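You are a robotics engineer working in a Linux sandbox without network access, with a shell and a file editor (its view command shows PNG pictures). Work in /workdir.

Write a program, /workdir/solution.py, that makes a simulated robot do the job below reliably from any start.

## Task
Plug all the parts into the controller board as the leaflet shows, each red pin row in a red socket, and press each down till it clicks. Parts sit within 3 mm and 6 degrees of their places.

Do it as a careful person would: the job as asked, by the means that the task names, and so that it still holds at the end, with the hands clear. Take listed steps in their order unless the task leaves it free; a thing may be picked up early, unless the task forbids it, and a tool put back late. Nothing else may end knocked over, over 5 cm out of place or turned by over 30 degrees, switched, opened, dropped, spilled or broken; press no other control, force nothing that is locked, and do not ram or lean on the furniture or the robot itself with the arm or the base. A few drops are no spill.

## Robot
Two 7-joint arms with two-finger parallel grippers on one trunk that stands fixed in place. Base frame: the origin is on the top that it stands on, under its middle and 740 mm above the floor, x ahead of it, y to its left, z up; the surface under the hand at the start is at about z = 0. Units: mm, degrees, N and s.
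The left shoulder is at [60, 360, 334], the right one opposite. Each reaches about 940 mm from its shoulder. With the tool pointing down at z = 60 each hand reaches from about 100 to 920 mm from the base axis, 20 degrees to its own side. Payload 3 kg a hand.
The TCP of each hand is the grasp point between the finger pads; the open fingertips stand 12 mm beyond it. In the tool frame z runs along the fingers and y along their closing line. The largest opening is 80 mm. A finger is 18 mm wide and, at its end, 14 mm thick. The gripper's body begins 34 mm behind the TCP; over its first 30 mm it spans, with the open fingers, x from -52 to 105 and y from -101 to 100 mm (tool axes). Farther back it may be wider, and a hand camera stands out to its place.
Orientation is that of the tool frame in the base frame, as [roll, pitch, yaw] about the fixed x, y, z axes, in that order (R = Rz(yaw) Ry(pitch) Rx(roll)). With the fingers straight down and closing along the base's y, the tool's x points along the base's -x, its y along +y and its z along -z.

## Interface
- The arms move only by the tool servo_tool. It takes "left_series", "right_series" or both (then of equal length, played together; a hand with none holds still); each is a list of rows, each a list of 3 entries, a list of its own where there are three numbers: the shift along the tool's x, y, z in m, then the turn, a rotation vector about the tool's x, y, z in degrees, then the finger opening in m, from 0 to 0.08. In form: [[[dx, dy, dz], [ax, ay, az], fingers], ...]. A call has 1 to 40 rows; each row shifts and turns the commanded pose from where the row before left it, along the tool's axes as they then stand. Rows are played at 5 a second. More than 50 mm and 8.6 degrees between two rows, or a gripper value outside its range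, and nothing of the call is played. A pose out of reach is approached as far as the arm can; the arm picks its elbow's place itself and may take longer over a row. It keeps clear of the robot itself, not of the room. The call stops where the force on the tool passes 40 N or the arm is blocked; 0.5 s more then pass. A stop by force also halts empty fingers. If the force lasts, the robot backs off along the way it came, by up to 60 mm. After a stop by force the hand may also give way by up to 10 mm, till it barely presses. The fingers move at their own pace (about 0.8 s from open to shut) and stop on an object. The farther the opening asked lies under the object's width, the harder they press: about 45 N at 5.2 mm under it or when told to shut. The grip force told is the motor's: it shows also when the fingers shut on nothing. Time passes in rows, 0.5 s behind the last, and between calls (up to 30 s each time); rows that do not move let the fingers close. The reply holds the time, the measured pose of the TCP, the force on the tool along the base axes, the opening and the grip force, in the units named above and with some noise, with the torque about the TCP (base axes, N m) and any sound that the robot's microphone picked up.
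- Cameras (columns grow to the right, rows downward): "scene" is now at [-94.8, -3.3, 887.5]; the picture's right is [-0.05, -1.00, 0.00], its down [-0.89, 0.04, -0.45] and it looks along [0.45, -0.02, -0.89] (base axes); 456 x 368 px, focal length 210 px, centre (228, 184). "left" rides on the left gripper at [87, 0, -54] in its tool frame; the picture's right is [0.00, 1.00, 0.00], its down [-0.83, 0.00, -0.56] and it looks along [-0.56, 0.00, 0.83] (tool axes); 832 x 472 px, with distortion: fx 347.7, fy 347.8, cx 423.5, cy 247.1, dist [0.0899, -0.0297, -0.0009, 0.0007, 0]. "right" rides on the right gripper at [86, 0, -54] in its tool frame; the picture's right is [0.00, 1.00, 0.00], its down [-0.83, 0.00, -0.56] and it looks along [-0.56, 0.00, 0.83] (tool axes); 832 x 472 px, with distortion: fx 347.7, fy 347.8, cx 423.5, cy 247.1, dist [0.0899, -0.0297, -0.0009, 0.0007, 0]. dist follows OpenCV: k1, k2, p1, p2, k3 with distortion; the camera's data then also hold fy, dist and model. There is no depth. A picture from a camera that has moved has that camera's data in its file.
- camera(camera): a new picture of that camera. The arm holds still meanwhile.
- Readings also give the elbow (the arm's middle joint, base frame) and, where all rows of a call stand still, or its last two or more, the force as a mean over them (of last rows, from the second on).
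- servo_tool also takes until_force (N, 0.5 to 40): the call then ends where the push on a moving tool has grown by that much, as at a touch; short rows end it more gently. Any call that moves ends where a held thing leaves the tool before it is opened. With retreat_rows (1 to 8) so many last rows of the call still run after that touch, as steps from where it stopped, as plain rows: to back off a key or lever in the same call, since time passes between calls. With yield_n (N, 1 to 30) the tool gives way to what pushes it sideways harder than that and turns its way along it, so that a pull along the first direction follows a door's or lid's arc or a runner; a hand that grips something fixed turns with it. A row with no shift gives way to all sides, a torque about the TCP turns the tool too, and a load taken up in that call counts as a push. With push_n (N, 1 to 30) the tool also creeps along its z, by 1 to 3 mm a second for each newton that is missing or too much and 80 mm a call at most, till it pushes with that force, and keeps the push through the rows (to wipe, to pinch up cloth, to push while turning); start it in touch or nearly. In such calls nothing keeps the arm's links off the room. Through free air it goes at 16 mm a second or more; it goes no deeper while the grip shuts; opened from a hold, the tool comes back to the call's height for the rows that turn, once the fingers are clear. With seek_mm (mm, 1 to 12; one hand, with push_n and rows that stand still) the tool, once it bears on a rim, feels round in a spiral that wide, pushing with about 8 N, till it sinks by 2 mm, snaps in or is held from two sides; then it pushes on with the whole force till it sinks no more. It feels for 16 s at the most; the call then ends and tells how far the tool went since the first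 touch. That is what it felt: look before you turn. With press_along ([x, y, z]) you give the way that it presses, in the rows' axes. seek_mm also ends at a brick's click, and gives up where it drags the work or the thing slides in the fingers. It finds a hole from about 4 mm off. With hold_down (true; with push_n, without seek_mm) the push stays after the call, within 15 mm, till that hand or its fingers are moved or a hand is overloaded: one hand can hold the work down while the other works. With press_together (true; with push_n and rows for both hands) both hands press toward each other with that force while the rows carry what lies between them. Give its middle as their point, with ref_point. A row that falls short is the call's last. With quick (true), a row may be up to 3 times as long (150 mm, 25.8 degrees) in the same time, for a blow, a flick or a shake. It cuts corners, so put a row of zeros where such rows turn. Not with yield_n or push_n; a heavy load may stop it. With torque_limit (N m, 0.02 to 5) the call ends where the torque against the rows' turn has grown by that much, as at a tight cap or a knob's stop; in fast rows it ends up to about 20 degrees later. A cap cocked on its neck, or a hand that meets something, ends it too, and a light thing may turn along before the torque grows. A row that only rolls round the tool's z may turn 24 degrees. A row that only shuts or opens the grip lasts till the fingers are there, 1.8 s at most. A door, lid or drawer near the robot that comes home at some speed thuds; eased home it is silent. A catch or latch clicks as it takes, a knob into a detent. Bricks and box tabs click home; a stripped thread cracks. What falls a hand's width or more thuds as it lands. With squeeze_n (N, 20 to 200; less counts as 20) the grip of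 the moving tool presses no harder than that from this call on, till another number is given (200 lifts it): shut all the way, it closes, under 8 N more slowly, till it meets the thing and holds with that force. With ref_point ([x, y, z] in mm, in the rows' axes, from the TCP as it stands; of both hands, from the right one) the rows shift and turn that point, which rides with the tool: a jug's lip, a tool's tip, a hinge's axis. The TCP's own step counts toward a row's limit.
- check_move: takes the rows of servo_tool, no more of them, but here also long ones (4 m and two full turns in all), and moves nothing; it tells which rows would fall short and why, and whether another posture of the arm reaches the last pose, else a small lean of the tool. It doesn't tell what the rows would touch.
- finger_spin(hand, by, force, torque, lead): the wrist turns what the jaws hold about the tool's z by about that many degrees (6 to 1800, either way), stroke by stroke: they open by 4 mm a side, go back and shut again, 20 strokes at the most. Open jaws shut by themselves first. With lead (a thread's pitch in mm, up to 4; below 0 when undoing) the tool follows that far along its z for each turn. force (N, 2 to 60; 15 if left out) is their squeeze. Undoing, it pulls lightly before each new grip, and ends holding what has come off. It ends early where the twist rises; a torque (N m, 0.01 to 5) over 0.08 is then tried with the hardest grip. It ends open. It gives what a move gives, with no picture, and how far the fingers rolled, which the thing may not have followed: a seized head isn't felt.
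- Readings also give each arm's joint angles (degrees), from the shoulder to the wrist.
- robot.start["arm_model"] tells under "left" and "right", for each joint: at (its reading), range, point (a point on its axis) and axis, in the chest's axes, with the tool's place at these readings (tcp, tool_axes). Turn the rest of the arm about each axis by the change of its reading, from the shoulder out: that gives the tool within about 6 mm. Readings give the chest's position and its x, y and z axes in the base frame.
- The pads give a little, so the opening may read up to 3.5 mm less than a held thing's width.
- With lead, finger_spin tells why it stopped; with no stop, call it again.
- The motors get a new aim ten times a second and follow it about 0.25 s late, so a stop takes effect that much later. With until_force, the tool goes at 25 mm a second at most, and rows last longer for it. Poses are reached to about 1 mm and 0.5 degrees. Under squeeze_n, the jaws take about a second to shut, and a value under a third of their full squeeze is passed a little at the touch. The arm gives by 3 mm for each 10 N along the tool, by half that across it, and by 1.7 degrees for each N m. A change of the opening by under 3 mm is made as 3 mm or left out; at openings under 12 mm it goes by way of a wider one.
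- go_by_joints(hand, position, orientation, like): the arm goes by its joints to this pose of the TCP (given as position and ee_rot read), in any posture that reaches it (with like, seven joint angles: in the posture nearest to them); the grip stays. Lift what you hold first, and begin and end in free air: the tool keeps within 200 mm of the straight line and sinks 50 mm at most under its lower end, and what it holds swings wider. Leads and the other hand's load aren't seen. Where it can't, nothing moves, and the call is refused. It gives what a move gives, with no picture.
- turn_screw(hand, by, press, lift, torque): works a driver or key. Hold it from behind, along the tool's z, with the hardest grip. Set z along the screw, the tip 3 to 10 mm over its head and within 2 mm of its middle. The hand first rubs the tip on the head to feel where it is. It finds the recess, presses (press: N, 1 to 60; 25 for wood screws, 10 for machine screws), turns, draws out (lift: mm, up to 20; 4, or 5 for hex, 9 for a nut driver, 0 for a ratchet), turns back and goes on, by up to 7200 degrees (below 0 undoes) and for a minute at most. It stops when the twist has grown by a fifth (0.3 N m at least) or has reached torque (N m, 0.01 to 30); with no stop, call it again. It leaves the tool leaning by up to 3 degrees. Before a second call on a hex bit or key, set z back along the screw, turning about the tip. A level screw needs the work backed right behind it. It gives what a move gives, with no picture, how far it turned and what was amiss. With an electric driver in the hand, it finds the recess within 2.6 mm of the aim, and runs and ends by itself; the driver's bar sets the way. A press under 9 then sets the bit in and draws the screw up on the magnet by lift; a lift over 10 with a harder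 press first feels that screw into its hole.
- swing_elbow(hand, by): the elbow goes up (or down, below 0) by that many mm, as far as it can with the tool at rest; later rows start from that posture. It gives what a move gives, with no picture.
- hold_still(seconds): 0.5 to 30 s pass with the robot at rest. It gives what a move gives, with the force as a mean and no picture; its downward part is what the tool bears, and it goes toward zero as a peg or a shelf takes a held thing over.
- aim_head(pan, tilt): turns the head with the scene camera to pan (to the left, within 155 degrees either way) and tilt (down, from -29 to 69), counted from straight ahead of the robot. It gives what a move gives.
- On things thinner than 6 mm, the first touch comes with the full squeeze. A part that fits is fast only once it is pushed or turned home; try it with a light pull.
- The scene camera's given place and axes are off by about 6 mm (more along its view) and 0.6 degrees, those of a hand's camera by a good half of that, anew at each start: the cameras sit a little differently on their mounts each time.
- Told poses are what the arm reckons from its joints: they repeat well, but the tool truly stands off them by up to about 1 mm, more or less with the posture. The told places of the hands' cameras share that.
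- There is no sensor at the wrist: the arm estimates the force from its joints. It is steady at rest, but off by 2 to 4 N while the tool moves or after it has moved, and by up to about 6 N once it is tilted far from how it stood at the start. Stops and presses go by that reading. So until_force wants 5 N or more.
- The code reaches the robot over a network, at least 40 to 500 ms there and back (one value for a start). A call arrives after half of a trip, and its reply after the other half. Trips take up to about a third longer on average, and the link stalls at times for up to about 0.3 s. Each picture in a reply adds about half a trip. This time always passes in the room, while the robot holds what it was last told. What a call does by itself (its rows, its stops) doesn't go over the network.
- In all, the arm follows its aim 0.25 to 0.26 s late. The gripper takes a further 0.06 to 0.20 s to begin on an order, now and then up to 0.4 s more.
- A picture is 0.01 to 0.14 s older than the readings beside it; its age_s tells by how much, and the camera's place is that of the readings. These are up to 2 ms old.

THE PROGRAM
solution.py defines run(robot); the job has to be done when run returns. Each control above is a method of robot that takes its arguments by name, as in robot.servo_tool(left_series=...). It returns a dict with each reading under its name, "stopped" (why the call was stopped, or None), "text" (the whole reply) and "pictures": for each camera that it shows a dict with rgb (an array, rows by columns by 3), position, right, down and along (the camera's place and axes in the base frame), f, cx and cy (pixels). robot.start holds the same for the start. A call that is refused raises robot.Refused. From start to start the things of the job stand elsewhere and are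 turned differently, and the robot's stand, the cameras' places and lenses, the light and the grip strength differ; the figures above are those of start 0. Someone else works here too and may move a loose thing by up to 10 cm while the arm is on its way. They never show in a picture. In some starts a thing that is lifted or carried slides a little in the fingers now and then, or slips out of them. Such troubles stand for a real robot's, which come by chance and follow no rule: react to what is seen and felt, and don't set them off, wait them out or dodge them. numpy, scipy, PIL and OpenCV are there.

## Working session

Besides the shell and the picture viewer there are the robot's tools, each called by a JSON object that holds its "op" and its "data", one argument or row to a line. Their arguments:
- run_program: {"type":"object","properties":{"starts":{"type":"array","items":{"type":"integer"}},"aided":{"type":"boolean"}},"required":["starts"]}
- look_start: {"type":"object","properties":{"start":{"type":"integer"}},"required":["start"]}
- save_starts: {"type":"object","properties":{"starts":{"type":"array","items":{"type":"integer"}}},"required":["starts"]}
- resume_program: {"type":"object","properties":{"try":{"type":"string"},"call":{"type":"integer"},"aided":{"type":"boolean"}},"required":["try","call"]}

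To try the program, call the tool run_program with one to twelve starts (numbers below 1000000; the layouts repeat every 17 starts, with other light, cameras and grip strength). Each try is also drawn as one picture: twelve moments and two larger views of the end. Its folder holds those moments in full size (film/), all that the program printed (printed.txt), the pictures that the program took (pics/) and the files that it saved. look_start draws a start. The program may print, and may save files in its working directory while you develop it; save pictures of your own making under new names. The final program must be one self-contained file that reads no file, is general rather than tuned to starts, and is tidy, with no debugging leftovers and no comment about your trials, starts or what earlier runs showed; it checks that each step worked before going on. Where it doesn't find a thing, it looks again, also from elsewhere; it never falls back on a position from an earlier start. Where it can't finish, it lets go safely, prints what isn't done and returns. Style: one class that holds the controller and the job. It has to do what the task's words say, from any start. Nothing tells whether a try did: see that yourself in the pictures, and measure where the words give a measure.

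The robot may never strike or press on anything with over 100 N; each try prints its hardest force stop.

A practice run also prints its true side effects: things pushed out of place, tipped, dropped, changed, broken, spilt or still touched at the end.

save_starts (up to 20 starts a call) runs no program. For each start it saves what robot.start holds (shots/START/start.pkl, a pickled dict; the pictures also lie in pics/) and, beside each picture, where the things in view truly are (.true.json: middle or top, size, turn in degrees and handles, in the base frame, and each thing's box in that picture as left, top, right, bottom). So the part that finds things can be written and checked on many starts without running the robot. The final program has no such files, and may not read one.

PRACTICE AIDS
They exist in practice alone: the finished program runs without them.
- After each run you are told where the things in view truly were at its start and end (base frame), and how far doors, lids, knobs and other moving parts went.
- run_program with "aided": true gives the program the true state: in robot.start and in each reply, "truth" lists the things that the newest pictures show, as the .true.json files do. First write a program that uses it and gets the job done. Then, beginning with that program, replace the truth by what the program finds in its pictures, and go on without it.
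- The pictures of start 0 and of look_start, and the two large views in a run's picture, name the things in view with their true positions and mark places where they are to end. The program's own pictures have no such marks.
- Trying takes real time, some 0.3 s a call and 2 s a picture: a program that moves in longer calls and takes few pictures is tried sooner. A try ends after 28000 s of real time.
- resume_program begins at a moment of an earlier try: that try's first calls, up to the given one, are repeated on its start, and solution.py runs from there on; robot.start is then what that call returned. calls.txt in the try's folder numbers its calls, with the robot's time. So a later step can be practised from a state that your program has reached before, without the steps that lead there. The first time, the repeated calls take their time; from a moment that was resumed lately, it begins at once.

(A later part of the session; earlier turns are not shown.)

```bash
cd /workdir && cat src/e_grips.py src/f_motion.py
```

```text
# ---------------------------------------------------------------------------------------------
# Choosing grips. Seven numbers make a grip: which pair of the part's faces, the angle of approach,
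# the fingertips' place on the face, the air on each side of it, and two angles of skew.
# ---------------------------------------------------------------------------------------------
HOPELESS = 11.0
GRIP_STEPS = np.array([0, 12, 2.5, 2.5, 1.5, 6, 6])


def faces(kind):
    """The pairs of opposite faces that the fingers can close on, from either side."""
    if kind.faces is None:
        spots, found = np.arange(80)[:, None] * [0.7548777, 0.5698403] % 1 * 2 - 1, []
        core = box(kind.shape.middle * UP, [*2 * kind.hull[:, 4, :2].min(0), kind.shape.size[2]])
        for axis, solid in enumerate([kind.hull[:kind.solid]] * 2 + [np.array([core] * kind.solid)]):
            half, across = solid[:, 4, axis], np.delete(np.eye(3), axis, 0)
            points = (solid[:, 3:4] + spots @ across * solid[:, 4:]).reshape(-1, 3)
            for k in np.nonzero((half < 35) & [(np.abs(half[:k] - half[k]) > 0.6).all() for k in range(len(half))])[0]:
                areas = 4 * solid[:, 4].prod(1) / half * (np.abs(half - half[k]) < 0.6)
                wider = np.array([placed(shift(z=1000 * (h < half[k] + 0.6)), b[None])[0] for h, b in zip(half, solid)])
                for y in (np.eye(3)[axis], -np.eye(3)[axis]):
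                    frame = pose(np.stack([np.cross(y, -across[1]), y, -across[1]], -1), solid[k, 3])
                    found.append((frame, 2 * half[k], np.abs(across @ solid[k, 4]), points,
                                  np.repeat(areas / len(spots), len(spots)), wider, axis == 2 and kind.pins > 0))
        kind.faces = [np.array(column) for column in zip(*found)]
    return kind.faces


def crowding(gaps):
    """What it costs to leave only such gaps (mm)."""
    return 2 * np.logaddexp(0, (1.5 - gaps) / 0.35) + 0.8 * np.exp(-np.maximum(gaps, 0) / 3)


def swept(width, opening):
    """The room that a hand takes as it comes in open and then shuts."""
    coming = hand_boxes(opening)
    return np.concatenate([coming[..., :6, :, :], placed(shift(z=-17), coming[..., :2, :, :]),
                           hand_boxes(width)[..., :4, :, :], swollen(coming[..., 6:, :, :], 1)], -3)


def grips_of(kind, numbers):
    """Grips (n, 7) as poses of the tool in the part's frame, with a cost for how poorly they hold."""
    frame, width, _, points, areas, wider, on_pins = (column[numbers[:, 0].astype(int)] for column in faces(kind))
    _, lean, across, along, air, skew_x, skew_z = numbers.T
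    reach = shift(across, 0, along) @ pose(turn("y", lean)) @ shift(z=-TIP)
    skew = shift(z=TIP) @ pose(turn("x", skew_x) @ turn("z", skew_z)) @ shift(z=-TIP)
    grips = Record(tool=frame @ reach, coming=frame @ reach @ skew,
                   width=width, opening=np.clip(width + 2 * air, 15, 80),
                   rough=2.5 * on_pins + (np.hypot(skew_x, skew_z) / 14) ** 2)
    x, _, z = np.moveaxis(carry(inverse(grips.tool), points), -1, 0)
    slant = (width / 2 * np.sin(np.radians(np.abs(skew_x))))[:, None]
    touch = areas * np.clip((np.minimum(9 - np.abs(x), 8.75 - slant - np.abs(z - 3.25)) - 0.6) / 1.6, 0, 1) + 1e-5
    mean = lambda values: (values * touch).sum(1) / touch.sum(1)
    grips.touch = np.einsum("np,npk->nk", touch, points) / touch.sum(1, keepdims=True)
    grips.wobble = 1 / (mean(x * x + z * z) - mean(x) ** 2 - mean(z) ** 2 + 0.3)
    grips.boxes = swept(width, grips.opening)
    grips.cost = (8 / touch.sum(1) + 1.5 * grips.wobble + grips.rough / 3 + (air / 16) ** 2
                  + crowding(box_gaps(placed(grips.tool, grips.boxes[:, 8:10]), wider, 6).min(1))
                  + crowding(box_gaps(placed(grips.coming, np.delete(grips.boxes, np.s_[8:12], 1)),
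                                      kind.hull, 6).min(1) - 1))
    return grips


def some_of(grips, index):
    return Record(**{name: np.asarray(values)[index] for name, values in vars(grips).items()})


def bundled(grips):
    return Record(**{name: np.array([vars(grip)[name] for grip in grips]) for name in vars(grips[0])})


def hindrance(tools, grips, cost, obstacles):
    """A cost plus that of the obstacles round the tools. Callers raise these a little, as floors may be close."""
    hopeful = cost + grips.cost < 3 * HOPELESS
    boxes = placed(tools[hopeful], grips.boxes[hopeful])
    cost[hopeful] += crowding(box_gaps(boxes, obstacles, 7).min(-1))
    return cost


def firm(grips):
    """The cost of grips for anything more than putting a part somewhere else."""
    return grips.rough + grips.rough ** 3


def picking(T, obstacles):
    """The cost of grips for lifting a part that lies at T."""
    def cost(grips):
        tools = shift(z=2) @ T @ grips.coming
        return hindrance(tools, grips, (angle(tools[:, :3, 2], -UP) / 36) ** 4, obstacles)
    return cost


def seating(seats, obstacles):
    """The cost of grips for pressing a part into the best of its seats."""
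    def cost(grips):
        tilt, lever = angle(grips.tool[:, :3, 2], -UP), np.linalg.norm(grips.touch[:, :2], axis=1)
        strain = (tilt / 22) ** 2 + (tilt / 28) ** 4 + (lever / 6) ** 2 + 4 * grips.wobble + firm(grips)
        return np.min([hindrance(seat @ grips.tool, grips, strain.copy(), obstacles)
                       for seat in shift(z=1.4) @ seats], 0)
    return cost


def passing(first, second):
    """The cost of having both grips on a part at once."""
    return crowding(box_gaps(placed(first.tool, first.boxes), placed(second.tool, second.boxes), 8).min(-1) - 0.8)


def own_cost(kind, numbers, costs):
    grips = grips_of(kind, numbers)
    return grips, grips.cost + sum(cost(grips) for cost in costs)


def fair_grips(kind, costs, random):
    """A few hundred grips of all sorts that the list of costs allows."""
    face = random.integers(len(faces(kind)[0]), size=4000)
    place = random.uniform(-1, 1, (len(face), 2)) * np.minimum(faces(kind)[2][face] + 4, (14, 99))
    skews = random.uniform(-1, 1, (len(face), 2)) * (15, 45) * (random.random((len(face), 1)) < 0.4)
    air = random.uniform(3, 6, len(face)) + np.abs(skews[:, 1]) / 10
    numbers = np.column_stack([face, random.uniform(-180, 180, len(face)), place, air, skews])
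    for more in (1500, 1500, 0):
        cost = own_cost(kind, numbers, costs)[1]
        numbers = numbers[np.argsort(cost)[:max((cost < cost.min() + 4).sum(), 60)]]
        steps = random.normal(size=(more, 7)) * GRIP_STEPS * 1.3 * (random.random((more, 7)) < 0.4)
        numbers = np.vstack([random.permutation(numbers)[:500], random.choice(numbers, more) + steps])
    return numbers if cost.min() < 1.5 * HOPELESS else None


def plan_grips(kind, demands, random, held=None):
    """Chains of grips, each passed on to the next and each judged by its list of costs; the best come first."""
    def chain_cost(chains):
        grips, costs = zip(*(own_cost(kind, chains[:, k], costs) for k, costs in enumerate(demands)))
        links = [held] * (held is not None) + list(grips)
        return sum(costs) + sum(passing(a, b) for a, b in zip(links, links[1:]))

    columns = [fair_grips(kind, costs, random) for costs in demands]
    if any(column is None for column in columns):
        return []
    chains = np.stack([random.choice(column, 1500 * len(demands)) for column in columns], 1)
    chains = chains[np.argsort(chain_cost(chains))]
    styles = np.unique(np.round(chains[..., :2] / [1, 90]).reshape(len(chains), -1), axis=0, return_index=True)[1]
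    chains, rounds = chains[np.sort(styles)[:30]], 8 + 6 * len(demands)
    for k in range(rounds):
        steps = random.normal(size=(len(chains), 20) + chains.shape[1:]) * GRIP_STEPS * 0.13 ** (k / rounds)
        trials = chains[:, None] + steps * (random.random(steps.shape) < 0.5 / len(demands) ** 0.7)
        trials[:, 0], trials[:, 1::2, :, 5:] = chains, chains[:, None, :, 5:] * 0.7
        costs = chain_cost(trials.reshape((-1,) + chains.shape[1:])).reshape(trials.shape[:2])
        order = np.argsort(costs.min(1))[:max(28 - 2 * k, 12)]
        chains, costs = trials[order, costs.argmin(1)[order]], costs.min(1)[order]
    return [Record(cost=cost, grips=[some_of(grips_of(kind, chain), k) for k in range(len(chain))])
            for chain, cost in zip(chains, costs) if cost < HOPELESS]
HANDS = ("left", "right")
OTHER = {"left": "right", "right": "left"}
SIDE = {"left": 1, "right": -1}


class Assembler:
    """Drives the two arms and plugs the kit's parts into the controller board."""

    def __init__(self, robot):
        self.robot = robot
        self.reading = robot.start
        self.arms = {hand: read_arm(robot.start, hand) for hand in HANDS}
        self.aim = {hand: self.tool(hand) for hand in HANDS}
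        self.asked = {hand: robot.start[hand + "_width"] for hand in HANDS}
        self.held = dict.fromkeys(HANDS)
        self.lens = {hand: read_lens(robot.start["pictures"][hand]) for hand in HANDS}
        self.mount = {hand: inverse(self.tool(hand)) @ told_pose(robot.start["pictures"][hand]) for hand in HANDS}
        self.mount_error = {hand: np.eye(4) for hand in HANDS}
        self.board = self.mat = self.leaflet = None
        self.clutter = np.zeros((0, 5, 3))
        self.parts, self.empty = [], []
        self.clicks = 0
        self.random = np.random.default_rng(0)

    # ----- readings and plain moves -----

    def tool(self, hand):
        rot = Rotation.from_euler("xyz", self.reading[hand + "_ee_rot"], degrees=True).as_matrix()
        return pose(rot, self.reading[hand + "_position"])

    def joints(self, hand):
        return np.array(self.reading[hand + "_joint angles"], float)

    def width(self, hand):
        return self.reading[hand + "_width"]

    def glide(self, hand, *stations, pace=25.0, rest=0, **options):
        """Lead the tool in straight lines through the poses; tells whether it got there unstopped."""
        rows, here, fingers = [], self.aim[hand], float(np.clip(self.asked[hand], 0, 80)) / 1000
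        for there in stations:
            way, spin = there[:3, 3] - here[:3, 3], untwist(inverse(here) @ there)[3:]
            count = int(max(np.linalg.norm(way) / pace, np.degrees(np.linalg.norm(spin)) / 7)) + 1
            for _ in range(count):
                step = here[:3, :3].T @ way / count
                rows.append([(step / 1000).tolist(), np.degrees(spin / count).tolist(), fingers])
                here = here @ twist(np.r_[step, spin / count])
        rows += [[[0, 0, 0], [0, 0, 0], fingers]] * rest
        for first in range(0, len(rows), 40):
            self.reading = self.robot.servo_tool(**{hand + "_series": rows[first:first + 40]}, **options)
            self.clicks += bool(re.search(r"heard:.*(snap|click)", self.reading["text"]))
            if self.reading["stopped"]:
                self.aim[hand] = self.tool(hand)
                return False
        arrived = apart(self.tool(hand), here)[0] < 5 and "push_n" not in options
        self.aim[hand] = here if arrived else self.tool(hand)
        return arrived

    def steer(self, hand, goal, **options):
        """Glide so that the reading, not just the command, ends at the goal."""
        return self.glide(hand, self.aim[hand] @ inverse(self.tool(hand)) @ goal, **options)

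    def settle(self, hand, goal, within=0.3):
        for _ in range(3):
            off, turned = apart(self.tool(hand), goal)
            if off < within and turned < 2 * within:
                return
            self.steer(hand, goal, pace=10, rest=1)

    def fingers(self, hand, opening, **options):
        self.asked[hand] = opening
        self.glide(hand, rest=1, **options)

    def swing(self, hand, q):
        """One move by the joints to a posture."""
        goal = arm_shape(self.arms[hand], q[None])[0][0]
        try:
            self.reading = self.robot.go_by_joints(
                hand=hand, position=goal[:3, 3].tolist(), like=q.tolist(),
                orientation=Rotation.from_matrix(goal[:3, :3]).as_euler("xyz", degrees=True).tolist())
        except self.robot.Refused:
            return False
        arrived = not self.reading["stopped"] and apart(self.tool(hand), goal)[0] < 5
        self.aim[hand] = goal if arrived else self.tool(hand)
        return arrived

    # ----- room to move -----

    def load(self, hand, opening=None):
        """The boxes that ride with a tool, in its frame."""
        boxes = hand_boxes(self.width(hand) if opening is None else opening)
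        part = self.held[hand]
        return boxes if part is None else np.vstack([boxes, placed(part.grip, part.kind.hull)])

    def room(self, hand, q, load, scenery, other=None):
        """The least gap (mm) that each of the postures q (n, 7) leaves; other: that arm's posture."""
        tools, balls = arm_shape(self.arms[hand], q)
        boxes = placed(tools, load)
        own = [0, 1, 2, 3, 6, 7]
        gaps = [box_gaps(boxes, np.vstack([scenery, self.stand()])),
                (point_gaps(balls[:, 2:], scenery).min(-1) - ARM_RADII[2:]) / 2,
                point_gaps(balls[:, 8:], self.stand()).min(-1) - ARM_RADII[8:],
                point_gaps(balls[:, own], boxes).min(-1) - ARM_RADII[own]]
        if other is not None:
            other_tool, other_balls = arm_shape(self.arms[OTHER[hand]], np.atleast_2d(other))
            other_boxes = placed(other_tool, self.load(OTHER[hand]))
            spans = np.linalg.norm(balls[:, :, None] - other_balls[:, None], axis=-1)
            gaps += [box_gaps(boxes, other_boxes), (spans - ARM_RADII).min(-1) - ARM_RADII,
                     point_gaps(balls, other_boxes).min(-1) - ARM_RADII,
                     point_gaps(other_balls, boxes).min(-1) - ARM_RADII]
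        return np.min([g.min(-1) for g in gaps], 0)

    def stand(self):
        """The arms' feet and the head's mast."""
        boxes = [box((12, 0, 60), (120, 120, 120)), box((-10, 0, 450), (60, 60, 900), turn("y", -6))]
        for arm in self.arms.values():
            x, y, z = arm.shoulder
            boxes += [box((x - 42, y, 25), (230, 190, 50)), box((x, y, z / 2), (130, 130, z)),
                      box((x, y, z - 60), (125, 125, 120), turn("z", 45))]
        return np.array(boxes)

    def postures(self, hand, tools, load, scenery, gap=8.0, other=None, near=None):
        """The best posture for each tool pose, and its cost (infinite where there is none)."""
        arm = self.arms[hand]
        q, index = solve_arm(arm, tools)
        near = self.joints(hand) if near is None else near
        cost = awkwardness(arm, q) + np.abs(q - near).max(-1) / 45
        best, least = np.zeros((len(tools), 7)), np.full(len(tools), np.inf)
        for _ in range(4):
            order = np.lexsort((cost, index))
            tried = order[np.unique(index[order], return_index=True)[1]]
            tried = tried[np.isfinite(cost[tried])]
            if not len(tried):
                break
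            free = self.room(hand, q[tried], load, scenery, other) >= gap
            best[index[tried[free]]], least[index[tried[free]]] = q[tried[free]], cost[tried[free]]
            last = np.zeros((len(tools), 7))
            last[index[tried]] = q[tried]
            cost[np.isfinite(least[index]) | (np.abs(q - last[index]).max(-1) < 15)] = np.inf
        return best, least

    def route(self, hand, goal, other, start=None):
        """Postures to pass on the way to the goal, so that each swing between them is clear."""
        arm, load, scenery = self.arms[hand], self.load(hand), self.scenery()
        start = self.joints(hand) if start is None else start

        def clear(a, b):
            share = np.linspace(0, 1, int(np.abs(b - a).max() / 2) + 4)[:, None]
            q = a + share * (b - a)
            at = arm_shape(arm, q)[0][:, :3, 3]
            if (np.linalg.norm(at - at[0] - share * (at[-1] - at[0]), axis=1).max() > 170
                    or at[:, 2].min() < min(at[0, 2], at[-1, 2]) - 40):
                return False
            gaps = self.room(hand, q, load, scenery, other)
            ends = np.linalg.norm(at - at[[0, -1], None], axis=-1) * 0.15 + gaps[[0, -1], None] - 2
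            return (gaps >= np.minimum(ends.min(0), 14)).all()

        if clear(start, goal):
            return [goal]
        nodes = [start, goal]
        for end in (start, goal):
            T = arm_shape(arm, end[None])[0][0]
            for away in (shift(z=60) @ T, shift(z=150) @ T, shift(-40, 0, 260) @ T, T @ shift(z=-70),
                         shift(0, 120 * SIDE[hand], 80) @ T):
                path = follow(arm, end, away)
                nodes += [] if path is None else [path[-1]]
            nodes.append(np.r_[self.rest_posture(hand)[:6], end[6]])
        nodes.append((start + goal) / 2)
        blocked, passed = set(), set()
        for attempt in range(3):
            q = np.array(nodes)
            free = self.room(hand, q, load, scenery, other) > 5
            free[:2] = True
            times = np.abs(q[:, None] - q).max(-1) / 45 + 1.2
            while True:
                graph = times * (free[:, None] & free)
                for a, b in blocked:
                    graph[a, b] = graph[b, a] = 0
                before = dijkstra(graph, indices=0, return_predecessors=True)[1]
                if before[1] < 0 or len(blocked) > 120 * (attempt + 1):
                    break
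                chain = [1]
                while chain[0]:
                    chain.insert(0, before[chain[0]])
                for leg in zip(chain, chain[1:]):
                    if leg not in passed:
                        (passed if clear(*q[list(leg)]) else blocked).add(leg)
                        if leg in blocked:
                            break
                else:
                    return list(q[chain[1:]])
            share = self.random.random((25, 1))
            extra = start + share * (goal - start) + self.random.normal(0, 25, (25, 7)) - [0, 20, 0, 0, 0, 0, 0]
            nodes += list(np.clip(extra, arm.range[:, 0] + 12, arm.range[:, 1] - 12))
        return None

    def rest_posture(self, hand):
        """Drawn back over the arm's own side, with the wrist's roll left as it is."""
        return np.array([-12, -42, 0, 150, 0, 72, self.joints(hand)[6].clip(-170, 90)])

    def travel(self, hand, goal, other_stays=False):
        """Take the arm to a posture, after sending the other arm out of the way if need be."""
        other = OTHER[hand]
        if np.abs(goal - self.joints(hand)).max() < 0.3:
            return True
        for attempt in range(int(other_stays), 3):
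            fits = self.room(hand, goal[None], self.load(hand), self.scenery(), self.joints(other))[0] > 5
            way = self.route(hand, goal, self.joints(other)) if fits or attempt else None
            if way is not None and all(self.swing(hand, q) for q in way):
                return True
            if attempt == 0:
                self.travel(other, self.rest_posture(other), other_stays=True)
            elif attempt == 1 and self.tool(hand)[2, 3] < 200:
                self.glide(hand, shift(z=70) @ self.aim[hand], pace=5, until_force=12)
        return False

    def stances(self, hand, starts, ends, load):
        """Postures at the tool poses `starts` from which it can go straight on to `ends`, and their costs."""
        arm, scenery = self.arms[hand], self.scenery()
        q, cost = self.postures(hand, starts, load, scenery, gap=4)
        for k in np.nonzero(np.isfinite(cost))[0]:
            path = follow(arm, q[k], ends[k])
            free = path is not None and self.room(hand, path[-1:], PALM[-1:], scenery)[0] > 3
            cost[k] = cost[k] + awkwardness(arm, path[-1]) if free else np.inf
        return q, cost
```

```bash
cd /workdir && cat src/g_look.py src/h_stock.py
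```

```text
    # ----- looking -----

    def ground(self):
        """The boxes that a loose part can lie on."""
        return np.vstack([placed(self.mat, np.vstack([TABLE.boxes, TRAY.boxes])), placed(self.board, BOARD_HULL)])

    def lying(self, without=None):
        """The parts that are in no hand."""
        return [part for part in self.parts if part.pose is not None and part is not without]

    def loose(self):
        return [part for part in self.lying() if part.step is None]

    def seats(self, step):
        """The poses in which a step's part sits in the board."""
        kind, x, y = step
        return self.board @ shift(x, y, SEAT) @ kind.twins[:1 if kind is KNOB else 2]

    def move_board(self, T):
        """Take a new pose for the board and for the parts in it."""
        for part in self.parts:
            if part.step:
                part.pose = T @ inverse(self.board) @ part.pose
        self.board = T

    def scenery(self, without=None):
        """The boxes that the arms have to keep off."""
        if self.mat is None:
            return UNKNOWN_ROOM
        return np.vstack([self.ground(), placed(self.mat, FENCES), placed(self.leaflet, LEAFLET.boxes), self.clutter,
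                          *[placed(part.pose, part.kind.hull) for part in self.lying(without)]])

    def around(self, without=None, board=True):
        """What is known to be in the pictures, as one shape."""
        things = [(self.mat, TABLE), (self.mat, TRAY),
                  (np.eye(4), shaped(np.vstack([placed(self.leaflet, swollen(LEAFLET.boxes, 3)), self.clutter])))]
        things += [(part.pose, shaped(swollen(part.kind.hull, 1))) for part in self.lying(without)]
        things += [(self.tool(hand) @ part.grip, shaped(swollen(part.kind.hull, 1)))
                   for hand, part in self.held.items() if part not in (None, without)]
        return joined(*things, *[(self.board, BOARD)] * board)

    def look(self, hand):
        """A picture from a hand's camera, with the parts of the robot that may hide things in it."""
        picture, other = self.robot.camera(camera=hand)["pictures"][hand], OTHER[hand]
        camera = told_pose(picture) @ self.mount_error[hand]
        tool = camera @ inverse(self.mount[hand])
        balls = arm_shape(self.arms[other], self.joints(other)[None])[1][0]
        robot = np.vstack([placed(tool, swollen(hand_boxes(self.width(hand) + 2.5)[:6], 1)),
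                           placed(self.tool(other), swollen(hand_boxes(self.width(other) + 2.5), 1.5)),
                           [box(ball, [1.8 * radius] * 3) for ball, radius in zip(balls, ARM_RADII)],
                           swollen(self.stand(), 6)])
        return Record(lens=self.lens[hand], image=picture["rgb"].astype(np.float32) / 255, pose=camera, tool=tool,
                      hand=hand, robot=shaped(robot))

    def steady_look(self, hand):
        self.glide(hand, rest=1)
        return self.look(hand)

    def look_at(self, hand, target, distance, heading, pitch, leeway=20):
        """Take the camera to where it looks at a point along about this heading and downward pitch."""
        ways = grid(np.arange(-leeway, leeway + 1, 20), (0, 10, 20), (-30, 0, 30), (0, 25, 60))
        rot = (turn("z", heading + ways[:, 0]) @ turn("y", np.minimum(pitch + ways[:, 1], 90) - 90)
               @ LOOKING_DOWN @ turn("z", ways[:, 2]))
        cameras = pose(rot, target - rot[..., 2] * (distance + ways[:, 3:]))
        q, cost = self.postures(hand, cameras @ inverse(self.mount[hand]), self.load(hand), self.scenery(), gap=12)
        cost += np.abs(ways) @ [0.6 / leeway ** 0.7, 0.12, 0.05, 0.1]
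        for k in np.argsort(cost)[:2]:
            if cost[k] < 25 and self.travel(hand, q[k]):
                return self.look(hand)
        return None

    # ----- getting to know the work place -----

    def find_kit(self, views):
        """Find the mat with the board on it, and the leaflet behind it, in pictures from high up."""
        shape = joined((np.eye(4), TRAY), (np.eye(4), shaped(BOARD.boxes[:2], BOARD.colour[:2])))
        patches = [whole_picture(view, TABLE) for view in views]
        places = grid(range(180, 600, 30), range(-360, 361, 30), range(-170, 0, 10))
        T = pose(turn("z", places[:, 2]), places * [1, 1, 0])
        T = climb(shape, patches, T[np.argsort(-rate(shape, patches, T, 12))[:6]], (15, 15, 0), (0, 0, 4),
                  (8, 8, 4, 4, 2, 2, 2))[0]
        if judge(shape, patches, T).mean < 0.8:
            return False
        self.mat = T
        self.move_board(T)
        self.find_leaflet(views)
        return True

    def find_leaflet(self, views):
        """Find the line behind the mat where the bare table ends and the leaflet begins."""
        places = grid(range(-150, 151, 20), range(134, 330, 8), range(-16, 17, 4))
        T = self.mat @ pose(turn("z", places[:, 2]), places * [1, 1, 0])
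        patches = [whole_picture(view, joined((self.mat, TABLE), (self.mat, TRAY))) for view in views]
        T = T[np.argsort(-rate(LEAFLET_FOOT, patches, T, 4))[:6]]
        self.leaflet = climb(LEAFLET_FOOT, patches, T, (8, 5, 0), (0, 0, 2), (3, 3, 1.5, 1.5, 1, 1))[0]

    def sight_board(self, view, turns=(0,)):
        """The pose of the bare board as one picture shows it, or None."""
        patches = cuts([view], corners(placed(self.board, BOARD.boxes)), 20, self.around(board=False))
        found = []
        for T in self.board @ pose(turn("z", np.array(turns))):
            T = climb(BOARD, patches, np.array([T] * 3), (5, 5, 3), (0.2, 0.2, 1), (3, 3, 1.5, 1.5, 0.7, 0.7))[0]
            found.append(judge(BOARD, patches, align(BOARD, patches, T, 50, 50, smears=(2, 2, 1, 1, 0.5, 0.5, 0, 0))))
        found = max(found, key=lambda one: one.score)
        return found.pose if found.mean > 1.2 and found.seen > 0.5 else None

    def sight_pads(self, views, mount, opening):
        """Where the camera sees the point between its hand's open pads, given about how it is mounted."""
        shape, hidden = finger_pads(opening), placed(shift(y=opening / 2), PAD_COVERS)
        hidden = shaped(np.vstack([hidden, placed(HALF_TURNS[1], hidden)]))
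        patches = [cut(Record(lens=view.lens, image=view.image, pose=mount, robot=hidden), corners(shape.boxes), 6,
                       NOTHING) for view in views]
        return (inverse(mount) @ align(shape, patches, np.eye(4), 20, 1e-3, smears=(3, 2, 2, 1, 1, 0.5, 0, 0)))[:3, 3]

    def calibrate(self, hand):
        """Learn how a camera truly sits on its hand, from the board and the hand's own pads."""
        views, cameras, boards = [], [], []
        for heading, pitch in ((0, 75), (-90, 55), (-170, 75), (-45, 65), (45, 70)):
            view = self.look_at(hand, carry(self.board, PCB * UP), 230, heading * SIDE[hand], pitch)
            board = view and self.sight_board(view, (0,) if boards else (0, 180))
            if board is not None:
                self.move_board(upright(board))
                views.append(view)
                cameras.append(view.pose)
                boards.append(inverse(view.pose) @ board @ shift(z=PCB))
            if len(views) == 3:
                break
        else:
            return []
        board_at = lambda x: self.board @ twist([*x[6:9], 0, 0, x[9]])

        def misfit(x, pads):
            error = twist(x[:6])
            off = untwist(inverse(board_at(x) @ shift(z=PCB)) @ np.array(cameras) @ error @ np.array(boards))
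            return np.r_[(off / np.repeat([0.5, 0.002], 3)).ravel(), x[:6] / np.repeat([3, 0.006], 3),
                         board_at(x)[2, 3] / 2, carry(self.mount[hand] @ error, pads).ravel() / 0.3]

        x = least_squares(misfit, np.zeros(10), loss="soft_l1", x_scale="jac", args=(np.zeros((0, 3)),)).x
        pads = self.sight_pads(views, self.mount[hand] @ twist(x[:6]), self.width(hand))
        x = least_squares(misfit, x, loss="soft_l1", x_scale="jac", args=(pads,)).x
        self.move_board(board_at(x))
        for camera in (self.mount[hand], self.mount_error[hand], *[view.pose for view in views]):
            camera[:] = camera @ twist(x[:6])
        return views

    def survey(self, hand, places):
        """Pictures straight down on places given in the mat's frame."""
        views = [self.look_at(hand, carry(self.mat, (x, y, MAT)), 280, heading, 85, 40) for x, y, heading in places]
        return [view for view in views if view]

    def get_bearings(self, jitter=0):
        """Find the kit, calibrate the cameras on it, and take pictures of all that lies round it."""
        for hand in HANDS:
            self.asked[hand] = 80
            self.glide(hand, shift(z=max(350 - self.tool(hand)[2, 3], 1)) @ self.tool(hand))
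        overviews = []
        for x, y in ((330, 190), (430, 260), (260, 130)):
            overviews += [self.look_at(hand, np.array([x, y * SIDE[hand], 0]), 480, 0, 85) for hand in HANDS]
            if self.find_kit([view for view in overviews if view]):
                break
        else:
            return []
        near, wide, boards = [], [], []
        for hand in HANDS:
            self.travel(OTHER[hand], self.rest_posture(OTHER[hand]))
            views, side = self.calibrate(hand), SIDE[hand]
            if not views:
                return []
            boards.append(self.board)
            near += views
            wide += self.survey(hand, [(-250 * side, -90, -60 * side), (-230 * side, 90, 0)]
                                + self.random.normal(0, jitter, (2, 3)))
        self.move_board(boards[0] @ twist(untwist(inverse(boards[0]) @ boards[1]) / 2))
        self.mat = self.board @ pose(turn("z", 180 * (self.board[1, 0] * self.mat[1, 0] < 0)))
        patches = [whole_picture(view, shaped(placed(self.board, BOARD.boxes[:2]))) for view in wide]
        self.mat = align(TRAY, patches, self.mat, (20, 20, 0.01), (0.01, 0.01, 10), smears=(2, 1, 1, 0))
        self.find_leaflet(wide)
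        return near + wide
    # ----- finding the parts -----

    def missing(self):
        """The kinds of which fewer parts are known than the leaflet asks for, once for each lacking part."""
        return [kind for kind in KINDS for _ in range(sum(step[0] is kind for step in STEPS)
                                                      - sum(part.kind is kind for part in self.parts))]

    def top_view(self, views):
        """Points a little over the ground, 2 mm apart, and how much each colour stands out there."""
        xs, ys = np.arange(-540, 541, 2), np.arange(-320, 321, 2)
        points = carry(self.mat, grid(xs, ys, [0]))
        on_mat = (np.abs(grid(xs, ys)) < TRAY.size[:2] / 2).all(1)
        points[on_mat, 2] = floor_heights(points[on_mat, :2], self.ground()[:8])
        points[:, 2] += 7
        total, weights, around = np.zeros((len(COLOUR), len(points)), np.float32), 1e-6, self.around()
        for view in views:
            patch = whole_picture(view, around)
            v, u, seen = sighted(patch, points)
            weight = seen * (200 / np.linalg.norm(points - view.pose[:3, 3], axis=1)).astype(np.float32) ** 2
            total += np.maximum(evidence(patch, range(len(COLOUR)))[:, v, u], 0) * weight
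            weights = weights + weight
        total *= point_gaps(points, np.vstack([self.stand(), self.clutter])).min(1) > 14
        colours = (total / weights).reshape(-1, len(xs), len(ys))
        thick = cv2.morphologyEx(colours.max(0), cv2.MORPH_OPEN, np.ones((3, 3), np.uint8))
        return points.reshape(len(xs), len(ys), 3), np.minimum(colours, thick)

    def note_clutter(self, points, colours):
        """Whatever stands out and is broader than any part is something to keep off."""
        foreign = (blur(colours[COLOUR["foreign"]], 1) > 1.8).astype(np.uint8)
        disc = cv2.getStructuringElement(cv2.MORPH_ELLIPSE, (27, 27))
        broad = cv2.morphologyEx(foreign, cv2.MORPH_OPEN, disc)
        for _ in range(15):
            broad = cv2.dilate(broad, None) & foreign
        cells = points[5::10, 5::10][blur(broad.astype(np.float32), 3)[5::10, 5::10] > 0.3]
        self.clutter = np.array([box((x, y, 20), (26, 26, 40), self.mat[:3, :3]) for x, y, _ in cells]).reshape(-1, 5, 3)

    def patches_at(self, views, spot, kind, without=None, count=3):
        """The clearest few pictures of the place where a part may be."""
        room, around, found = corners(box(spot, [0.8 * np.linalg.norm(kind.shape.size)] * 3)), self.around(without), []
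        for view in sorted(views, key=lambda view: np.linalg.norm(view.pose[:3, 3] - spot)):
            patch = cut(view, room, 3, around) if len(found) < count else None
            if patch and sighted(patch, spot + 4 * UP + grid((-6, 0, 6), (-6, 0, 6), [0]))[2].mean() > 0.6:
                found.append(patch)
        return found

    def take_stock(self, views, first=False):
        """Add the missing parts that the pictures show, the surest first."""
        tried = {}
        for least, spill in ((22, 0.35), (14, 0.7), (9, 1.5)):
            if not self.missing():
                break
            points, colours = self.top_view(views)
            if first and not tried:
                self.note_clutter(points, colours)
                points, colours = self.top_view(views)
            offers = []
            for kind in [kind for kind in KINDS if kind in self.missing()]:
                heat = blur(colours[kind.shape.palette].max(0) + colours[kind.shape.colour[0]], kind.shape.size.max() / 10)
                for spot in [spot for other, spot in self.empty if other is kind]:
                    heat[np.linalg.norm(points[..., :2] - spot[:2], axis=-1) < 10] = 0
                for _ in range(self.missing().count(kind) + 2):
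                    peak = np.unravel_index(heat.argmax(), heat.shape)
                    if heat[peak] < 0.4:
                        break
                    heat[np.linalg.norm(points - points[peak], axis=-1) < 0.8 * kind.shape.size.max()] = 0
                    if (kind.name, peak) not in tried:
                        patches = self.patches_at(views, points[peak], kind)
                        tried[kind.name, peak] = patches and search(kind, patches, points[peak], self.ground())
                    offers += [(kind, tried[kind.name, peak])] if tried[kind.name, peak] else []
            for kind, found in sorted(offers, key=lambda offer: -offer[1].edges - offer[1].score / 60):
                others = np.vstack([NOTHING.boxes, *[placed(part.pose, part.kind.hull) for part in self.lying()]])
                if (kind in self.missing() and found.edges > least and found.spill < min(spill, found.mean + 0.4)
                        and box_gaps(placed(found.pose, kind.hull), others).min() > -2):
                    self.parts.append(Record(kind=kind, pose=alike(kind, found.pose, self.board), lead=0.0,
                                             grip=None, hold=None, step=None, clicked=False, tries=0))

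    def forget(self, part, spot):
        """Give up where a part was thought to be, and look for it round that spot."""
        self.parts.remove(part)
        hand, (x, y, _) = HANDS[int(spot[1] < 0)], carry(inverse(self.mat), spot)
        self.take_stock(self.survey(hand, [(x + 45 * way, y.clip(-110, 90), 40 * (way - SIDE[hand])) for way in (-1, 1)]))

    def close_views(self, spot):
        """Two pictures of a spot from different sides."""
        views, near = [], HANDS[int(spot[1] < 0)]
        for hand, heading in ((near, -65), (near, 15), (near, -140), (OTHER[near], -65), (OTHER[near], 15)):
            heading = heading * SIDE[hand] + self.random.normal(0, 8)
            view = self.look_at(hand, spot, 170, heading, 62, 40) if len(views) < 2 else None
            views += [view] if view else []
        return views

    def inspect(self, part):
        """Measure a loose part from close by; tells whether it is where it was thought to be."""
        kind, spot = part.kind, middle_of(part.kind, part.pose)
        patches = self.patches_at(self.close_views(spot), spot, kind, part)
        found = patches and search(kind, patches, spot, self.ground(), [part.pose])
        if not (found and convincing(found)):
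            self.empty += [(kind, spot)] * (part.tries == 0)
            self.forget(part, spot)
            return False
        part.pose, part.lead = grounded(kind, alike(kind, found.pose, part.pose), self.ground()), found.lead
        return True

    def locate(self, kind):
        """A loose part of a kind, measured just now."""
        self.empty = []
        for _ in range(4):
            parts = sorted([part for part in self.loose() if part.kind is kind], key=lambda part: part.tries)
            if not parts:
                self.take_stock(self.get_bearings(jitter=25))
            elif self.inspect(parts[0]):
                return parts[0]
        raise Setback("it is nowhere to be seen")

    def measure(self, part, views, T, doubt, slip=None):
        """Fit a part that should be at T. It may also have slipped, if that explains the pictures better."""
        kind = part.kind
        patches = cuts(views, corners(placed(T, kind.hull)), 14, self.around(part))
        need(patches, "it is out of sight")
        found = refine(kind, patches, T, doubt, part.lead)
        if slip:
            starts = climb(kind.shape, patches, np.array([T] * 4), *slip[:2], (1, 0.7, 0.5, 0.3), *slip[2:])
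            slipped = max((refine(kind, patches, start, slip, part.lead, T)
                           for start in distinct(kind, np.array([T, *starts]), 1.5, 5, 3)), key=lambda one: one.edges)
            found = slipped if slipped.edges > 1.04 * found.edges + 0.2 else found
        found.pose, found.patches = alike(kind, found.pose, T), patches
        return found
```

```bash
cd /workdir && cat src/i_handle.py src/j_job.py src/z_run.py
```

```text
    # ----- picking up, passing on and putting down -----

    def obstacles(self, spot, without):
        boxes = self.scenery(without)
        return boxes[point_gaps(spot[None], boxes)[0] < 150]

    def seat_cost(self, part, seats):
        return seating(seats, self.obstacles(seats[0, :3, 3], part))

    def seat_stances(self, hand, step, grips, part):
        """For grips that carry their parts to a step's seats: the postures over those, and the costs."""
        seats = self.seats(step)
        tools = (seats[:, None] @ grips.tool).reshape(-1, 4, 4)
        q, cost = self.stances(hand, shift(z=45) @ tools, tools, hand_boxes(grips.opening.max()))
        strain = np.array([self.seat_cost(part, seat[None])(grips) for seat in seats])
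        return q.reshape(len(seats), -1, 7), 0.25 * cost.reshape(len(seats), -1) + strain - strain.min(0), strain

    def choose_grip(self, part, step):
        """The hand, the grip and the posture to begin with, by the easiest way from here into the socket."""
        pick, offers = picking(part.pose, self.obstacles(part.pose[:3, 3], part)), []
        plans = [([[pick]], 12)]
        if step:
            put = self.seat_cost(part, self.seats(step))
            plans = [([[pick, put]], 0), ([[pick, firm], [put]], 1.5), ([[pick, firm], [firm], [put]], 4), *plans]
        for demands, trouble in plans:
            if offers and min(offer[0] for offer in offers) < trouble + 4.5:
                break
            chains = plan_grips(part.kind, demands, self.random)
            for hand in HANDS if chains else ():
                first, last = (bundled([chain.grips[k] for chain in chains]) for k in (0, -1))
                tools = part.pose @ first.coming
                q, cost = self.stances(hand, tools @ shift(z=-50), tools, hand_boxes(first.opening.max()))
                cost = 0.25 * cost + [trouble + chain.cost for chain in chains]
                if demands != [[pick]]:
                    cost += self.seat_stances(hand if len(demands) % 2 else OTHER[hand], step, last, part)[1].min(0)
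                cost += self.random.exponential(0.7 * part.tries, len(cost))
                if np.isfinite(cost.min()):
                    offers.append((cost.min(), hand, some_of(first, cost.argmin()), q[cost.argmin()]))
        return min(offers, key=lambda offer: offer[0])[1:] if offers else None

    def reach(self, hand, goal, floor=None):
        """Feel the open fingers' way to a pose. If a floor lies just under it, find that by touch first."""
        near = goal @ shift(z=-4)
        self.glide(hand, goal @ shift(z=(inverse(goal) @ self.tool(hand))[2, 3]))
        if self.glide(hand, near, pace=5, until_force=9):
            self.settle(hand, near)
            if self.steer(hand, goal if floor is None else shift(z=-floor - 1.5) @ goal, pace=1.5, until_force=6):
                self.settle(hand, goal, 0.5)
            elif floor is not None and self.tool(hand)[2, 3] < goal[2, 3] + 2.5:
                goal = shift(z=self.tool(hand)[2, 3] + max(floor, 0.3) - goal[2, 3]) @ goal
                self.steer(hand, goal)
        return goal if apart(self.tool(hand), goal)[0] < 2.5 else None

    def back_off(self, hand, mm=45):
        return self.glide(hand, self.tool(hand) @ shift(z=-mm), pace=5, until_force=15)

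    def grasp(self, hand, part, grip, goal):
        """Shut the fingers that have come to the goal; if they hold no such part, draw back and give up."""
        if goal is not None:
            self.fingers(hand, 0)
        if goal is None or self.width(hand) < 2 or (abs(self.width(hand) + 1 - grip.width) > 3 and grip.rough < 1.5):
            self.fingers(hand, grip.opening)
            self.back_off(hand)
            raise Setback("the fingers do not get hold of it")
        short = (inverse(self.tool(hand)) @ goal)[:3, 3] * [1, 0, 1]
        part.grip, part.hold, part.pose = shift(*short) @ inverse(grip.tool), grip, None
        self.held[hand] = part

    def pull_free(self, hand, height=10):
        """Lift gently; a part that sticks is rocked until it comes."""
        start = self.tool(hand)
        for rock in np.tile([[1.5, 0], [0, 1.5]], (5, 1)):
            if self.glide(hand, shift(z=height) @ start, pace=1.5, until_force=10) or self.width(hand) < 2:
                return
            pulled = shift(z=self.tool(hand)[2, 3] + 3.5 - start[2, 3]) @ start
            self.glide(hand, pulled @ shift(*rock), pulled @ shift(*-rock), pulled, pace=1.5, rest=1)
            if self.tool(hand)[2, 3] > start[2, 3] + height - 2:
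                return
            self.glide(hand, self.tool(hand))
        self.let_go(hand)
        raise Setback("it sticks fast")

    def pick_up(self, part, step):
        """Take a loose part; returns the hand that has it, or None if the fingers have no room round it."""
        choice = self.choose_grip(part, step)
        part.tries += 1
        if choice is None:
            return None
        hand, grip, q = choice
        self.fingers(hand, grip.opening)
        need(self.travel(hand, q), "the arm finds no way to it")
        found = self.measure(part, [self.steady_look(hand)], part.pose, ((1.5, 1.5, 0.6), 1.5))
        off, turned = apart(found.pose, part.pose)
        need(convincing(found, 6) and off < 5 and turned < 10, "it has been moved")
        part.pose, part.lead = found.pose, found.lead
        goal = part.pose @ grip.coming
        tips = corners(placed(goal, hand_boxes(grip.opening)[:2])).reshape(-1, 3)
        floor = (tips[:, 2] - floor_heights(tips[:, :2], self.ground())).min()
        self.grasp(hand, part, grip, self.reach(hand, goal, floor if abs(floor) < 2 else None))
        self.pull_free(hand)
        self.glide(hand, shift(z=50) @ self.aim[hand], pace=15)
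        need(self.width(hand) > 2, "it slips out of the fingers")
        return hand

    def examine(self, hand, views, fresh=False):
        """Measure how a part sits in the fingers; between the pads it can only slide and swivel."""
        need(self.width(hand) > 2, "it slips out of the fingers")
        part, tool = self.held[hand], self.tool(hand)
        doubt = ((1.2, 0.4, 1), (1.5, 4, 2)) if fresh else ((0.7, 0.4, 0.5), (1, 1.2, 1))
        found = self.measure(part, views, tool @ part.grip, (*doubt, tool[:3, :3]), ((3, 0.5, 3), (2, 12, 3), tool[:3, :3]))
        if not convincing(found, 3):
            middles = [middle_of(part.kind, tool @ part.grip), carry(tool, 10 * UP)]
            found = max(search_free(part.kind, found.patches, middles), key=lambda one: one.edges)
            need(convincing(found, 6), "it cannot be made out in the fingers")
        part.grip, part.lead = inverse(tool) @ found.pose, found.lead
        part.hold.tool = inverse(part.grip)

    def meeting(self, giver, grip):
        """Postures in which one hand holds its part out and the other stands before it, or None."""
        taker, scenery = OTHER[giver], self.scenery()
        tools = {giver: self.held[giver].hold.tool, taker: grip.tool}
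        askew = sum(angle(TURNS @ tools[hand][:3, 2], np.array([0.15, -SIDE[hand], -0.9])) ** 2 for hand in HANDS)
        foam = min(carry(self.mat, grid((-220, 220), [0], [0]))[:, 1], key=abs)
        places = grid((330, 410), (0, foam), (140, 220, 300))
        P = pose(TURNS[np.argsort(askew)[:30], None], places).reshape(-1, 4, 4)
        give, cost = self.postures(giver, P @ tools[giver], self.load(giver), scenery, gap=15)
        take, more = self.postures(taker, P @ grip.tool @ shift(z=-50), hand_boxes(grip.opening), scenery, gap=15)
        cost += more + P[:, 2, 3] / 60 + 1.5 * (P[:, 1, 3] == 0)
        for k in np.argsort(cost)[:min(15, np.isfinite(cost).sum())]:
            coming = follow(self.arms[taker], take[k], P[k] @ grip.tool)
            leaving = follow(self.arms[giver], give[k], P[k] @ tools[giver] @ shift(z=-50))
            if (coming is not None and leaving is not None
                    and self.room(taker, take[k:k + 1], hand_boxes(grip.opening), scenery, give[k])[0] > 8
                    and self.room(taker, coming[-1:], PALM[-1:], scenery, give[k])[0] > 5
                    and self.room(giver, leaving[-1:], PALM, scenery)[0] > 8):
                return cost[k], give[k], take[k]
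        return None

    def choose_meeting(self, giver, step):
        """The other hand's grip and both postures for passing a part on, on the easiest way to its socket."""
        part, offers = self.held[giver], []
        put = self.seat_cost(part, self.seats(step))
        for demands, hand, trouble in (([[put]], OTHER[giver], 0), ([[firm], [put]], giver, 2.5)):
            if offers and min(offer[0] for offer in offers) < trouble + 5:
                break
            chains = plan_grips(part.kind, demands, self.random, part.hold)
            if chains:
                cost = self.seat_stances(hand, step, bundled([chain.grips[-1] for chain in chains]), part)[1].min(0)
                cost += [trouble + chain.cost for chain in chains]
                for k in np.argsort(cost)[:min(4, np.isfinite(cost).sum())]:
                    meeting = self.meeting(giver, chains[k].grips[0])
                    offers += [(cost[k] + 0.15 * meeting[0], chains[k].grips[0], *meeting[1:])] if meeting else []
        need(offers, "the other hand cannot take it over")
        return min(offers, key=lambda offer: offer[0])[1:]

    def hand_over(self, giver, step):
        """Pass a part to the other hand for a better grip; returns the hand that has it in the end."""
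        part, taker = self.held[giver], OTHER[giver]
        grip, give, take = self.choose_meeting(giver, step)
        self.fingers(taker, grip.opening)
        need(self.travel(giver, give) and self.travel(taker, take, other_stays=True), "the hands do not meet")
        view, planned, lead = self.steady_look(taker), part.hold.tool, part.lead
        self.examine(giver, [self.look(giver), view])
        if apart(planned, part.hold.tool)[1] > 20 or passing(part.hold, grip) > 5:
            return giver
        found = self.measure(part, [view], self.tool(giver) @ part.grip, (0.8, 0.3))
        opening = part.hold.opening
        self.grasp(taker, part, grip, self.reach(taker, found.pose @ grip.tool))
        self.held[giver] = None
        self.fingers(giver, opening)
        self.back_off(giver, 50)
        self.examine(taker, [self.steady_look(taker), self.look(giver)], fresh=True)
        return taker

    def let_go(self, hand):
        part, self.held[hand] = self.held[hand], None
        part.pose = self.tool(hand) @ part.grip
        self.fingers(hand, max(part.hold.opening, self.width(hand) + 5))
        self.back_off(hand)

    def put_down(self, hand):
        """Lay a hand's part on a free, level spot."""
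        spots = carry(self.mat, grid(range(-400, 401, 22), range(-70, 51, 30), [0]))
        floors = floor_heights(spots[:, None, :2] + grid((-38, 0, 38), (-38, 0, 38)), self.ground())
        spots[:, 2] = floors[:, 0]
        others = np.vstack([self.stand(), self.scenery()[len(self.ground()):]])
        cost = (np.linalg.norm(spots - self.tool(hand)[:3, 3], axis=1) / 60 + np.abs(spots[:, 1]) / 150
                + np.maximum(65 - point_gaps(spots, others).min(1), 0) / 4
                + 99 * ((np.ptp(floors, axis=1) > 1) | (spots[:, 2] > FOAM + 1)))
        best, rot = np.argsort(cost)[:10], turn("z", np.arange(0, 360, 45)) @ DOWN
        depth = corners(self.load(hand))[..., 2].max()
        tools = pose(rot, spots[best, None] + depth * UP).reshape(-1, 4, 4)
        q, effort = self.stances(hand, shift(z=50) @ tools, tools, self.load(hand))
        k = (effort + 2 * np.repeat(cost[best], len(rot))).argmin()
        if np.isfinite(effort[k]) and self.travel(hand, q[k]):
            self.glide(hand, shift(z=6) @ tools[k], pace=5, until_force=9)
        self.glide(hand, shift(z=-self.tool(hand)[2, 3]) @ self.aim[hand], pace=2, until_force=6)
        self.let_go(hand)

    def empty_hands(self):
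        """Put down what is held, and look for what has been lost."""
        for hand, part in self.held.items():
            if part and self.width(hand) > 2:
                self.put_down(hand)
            elif part:
                self.held[hand] = None
                self.fingers(hand, 40)
                self.forget(part, self.tool(hand)[:3, 3])
    # ----- plugging in -----

    def sight_socket(self, view, step):
        """Correct the board's pose by what a picture shows round a step's socket."""
        seat = self.seats(step)[0]
        patches = cuts([view], corners(box(seat[:3, 3] - 6 * UP, (110, 100, 12), seat[:3, :3])), 0,
                       self.around(board=False))
        need(patches, "its socket is out of sight")
        starts = [self.board, climb(BOARD, patches, np.array([self.board] * 3), (2, 2, 0), (0, 0, 0.5), (1, 0.7, 0.5))[0]]
        boards = [align(BOARD, patches, T, (2, 2, 0.8), (0.3, 0.3, 1), smears=(2, 1, 0.5, 0, 0), expected=self.board)
                  for T in starts[:1 + (apart(*starts)[0] > 1.2)]]
        board = max(boards, key=lambda T: edge_match(BOARD, patches, T)[0])
        need(judge(BOARD, patches, board).mean > 0.8, "the board is not where it was")
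        self.move_board(board)

    def line_up(self, hand, step, twin):
        """Look at a held part and its socket; returns the pose of the tool that would seat it."""
        view = self.steady_look(hand)
        self.examine(hand, [view])
        self.sight_socket(view, step)
        return self.seats(step)[twin] @ self.held[hand].hold.tool

    def press(self, hand, force, **options):
        """Push straight down; tells whether something clicked."""
        clicks = self.clicks
        self.glide(hand, rest=8, push_n=force, press_along=(-self.tool(hand)[2, :3]).tolist(), **options)
        return self.clicks > clicks

    def plug_in(self, hand, step):
        """Press a held part into its socket and let go; tells whether the grip allowed that."""
        part = self.held[hand]
        q, cost, strain = self.seat_stances(hand, step, some_of(part.hold, None), part)
        twin, entry = cost.argmin(), part.kind.pins or SHAFT - SEAT
        if strain[twin, 0] > 7.5 or np.isinf(cost[twin, 0]):
            return False
        need(self.travel(hand, q[twin, 0]), "the arm finds no way to its socket")
        clicks, goal = self.clicks, self.line_up(hand, step, twin)
        for attempt in range(3):
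            for height in (entry + 4, entry + 2):
                strain = self.seat_cost(part, self.seats(step)[twin, None])(some_of(part.hold, None))[0]
                if strain > 11 or apart(self.tool(hand), goal)[1] > 25:
                    self.glide(hand, shift(z=30) @ self.aim[hand])
                    return False
                if not self.steer(hand, shift(z=height) @ goal, pace=5, until_force=9):
                    self.glide(hand, shift(z=30) @ self.aim[hand])
                    raise Setback("something is in the way over its socket")
                self.settle(hand, shift(z=height) @ goal)
                goal = self.line_up(hand, step, twin) if height > entry + 3 else goal
            self.steer(hand, shift(z=-1) @ goal, pace=1.5, until_force=6)
            on_top = self.tool(hand)[2, 3] > goal[2, 3] + entry - 2
            if self.clicks == clicks:
                self.press(hand, 20, **dict(seek_mm=1.5 + 0.5 * attempt) if on_top else {})
            if self.clicks == clicks and self.tool(hand)[2, 3] < goal[2, 3] + entry - 2:
                self.press(hand, 30)
            if self.clicks == clicks:
                goal = self.line_up(hand, step, twin)
            off = (inverse(self.seats(step)[twin]) @ self.tool(hand) @ part.grip)[:3, 3]
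            if self.clicks > clicks or (np.hypot(*off[:2]) < 1.6 and off[2] < entry - 2.5):
                self.let_go(hand)
                part.step, part.clicked = step, self.clicks > clicks
                part.pose = self.seats(step)[twin]
                self.secure(part, [self.steady_look(hand)])
                return True
            self.pull_free(hand, max(entry + 4 - off[2], 4))
            goal = self.line_up(hand, step, twin)
        self.glide(hand, shift(z=40) @ self.aim[hand])
        raise Setback("its pins do not find the holes")

    def sits(self, part, views):
        """Whether the pictures show a part in its socket, the right way round and all the way down."""
        seat = alike(part.kind, self.seats(part.step)[0], part.pose)
        part.lead = min(part.lead, 30)
        found = self.measure(part, views, seat, ((0.7, 0.7, 1.5), 1.5), (3, 8))
        off, turned = (inverse(seat) @ found.pose)[:3, 3], apart(seat, found.pose)[1]
        if not convincing(found, 6) or np.hypot(*off[:2]) > 2.2 or off[2] > 4.5 or turned > 14:
            return None
        return off[2] < 1.3 and turned < 4

    def press_home(self, part):
        """Press on a part's top with shut fingers."""
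        top = part.pose @ shift(z=corners(part.kind.hull)[..., 2].max())
        tools = top @ pose(turn("z", np.arange(0, 360, 30)) @ DOWN, TIP * UP)
        tight = crowding(box_gaps(placed(tools, hand_boxes(0)), self.obstacles(top[:3, 3], part)).min(1) - 3)
        tight += np.abs(tools[:, :3, 1] @ top[:3, int(part.kind.shape.size[0] > part.kind.shape.size[1])])
        offers = []
        for hand in HANDS:
            q, cost = self.stances(hand, shift(z=40) @ tools, tools, hand_boxes(0))
            k = (0.2 * cost + tight).argmin()
            offers.append((0.2 * cost[k] + tight[k], hand, q[k], tools[k]))
        cost, hand, q, tool = min(offers, key=lambda offer: offer[0])
        self.fingers(hand, 0)
        need(np.isfinite(cost) and self.travel(hand, q), "the arm finds no way to press it")
        if self.glide(hand, shift(z=8) @ tool, pace=5, until_force=9):
            clicks = self.clicks
            self.glide(hand, shift(z=-3) @ tool, pace=1.5, until_force=6)
            part.clicked |= self.clicks > clicks or self.press(hand, 20) or self.press(hand, 30)
        self.glide(hand, shift(z=40) @ tool)
        self.fingers(hand, 40)

    def secure(self, part, views):
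        """Make sure that a part has clicked and sits right; otherwise it counts as loose again."""
        for attempt in range(3):
            sits = self.sits(part, views)
            if sits and part.clicked:
                return
            if attempt == 2 or (sits is None and attempt):
                break
            if sits is not None:
                self.press_home(part)
            views = self.close_views(part.pose[:3, 3])
        part.step = None
        raise Setback("it does not click home")

    # ----- the job -----

    def make_room(self, part):
        """Move the nearest loose part away from one that the fingers cannot get at."""
        others = [other for other in self.loose() if other is not part and apart(other.pose, part.pose)[0] < 90]
        for other in sorted(others, key=lambda other: apart(other.pose, part.pose)[0]):
            hand = self.inspect(other) and self.pick_up(other, None)
            if hand:
                return self.put_down(hand)

    def fit(self, step):
        """One attempt at a step of the leaflet."""
        part = self.locate(step[0])
        hand = self.pick_up(part, step)
        if hand is None:
            self.make_room(part)
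        need(hand, "the fingers have no room round it")
        need(part.hold.rough < 1.5, "it has to be laid down where the fingers have more room")
        self.examine(hand, [self.steady_look(hand)], fresh=True)
        for _ in range(5):
            if self.plug_in(hand, step):
                return
            hand = self.hand_over(hand, step)
        raise Setback("no grip on it suits its socket")

    def review(self):
        """Look the full board over once more, from two sides."""
        views = [view for x in (-55, 55) for view in self.close_views(carry(self.board, (x, 0, SEAT)))]
        for part in [part for part in self.parts if part.step]:
            spot = part.pose[:3, 3]
            self.secure(part, sorted(views, key=lambda view: angle(view.pose[:3, 2], spot - view.pose[:3, 3]))[:3])

    def open_steps(self):
        return [step for step in STEPS if all(part.step != step for part in self.parts)]

    def assemble(self):
        """Work through the leaflet, trying each step again after a setback."""
        for jitter in (0, 25, 25):
            views = self.get_bearings(jitter)
            if views:
                break
        else:
            return "the board is nowhere to be seen"
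        self.take_stock(views, first=True)
        setbacks = dict.fromkeys([*STEPS, None], 0)
        while True:
            step = next(iter(self.open_steps()), None)
            try:
                if step is None:
                    return self.review()
                self.fit(step)
            except Setback as setback:
                self.empty_hands()
                setbacks[step] += 1
                if setbacks[step] == 8:
                    return str(setback)
                if setbacks[step] % 4 == 0:
                    self.parts = [part for part in self.parts if part.step]
                    self.take_stock(self.get_bearings(jitter=25))

    def finish(self, trouble):
        """Draw the arms back and tell what is not done."""
        for hand in HANDS * 2:
            self.travel(hand, self.rest_posture(hand), other_stays=True)
        for hand in HANDS:
            self.fingers(hand, 80)
        if trouble:
            print("Not plugged in:", ", ".join(step[0].name for step in self.open_steps()), "-", trouble)
        else:
            print("All parts are plugged in.")
def run(robot):
    assembler = Assembler(robot)
    assembler.finish(assembler.assemble())
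```

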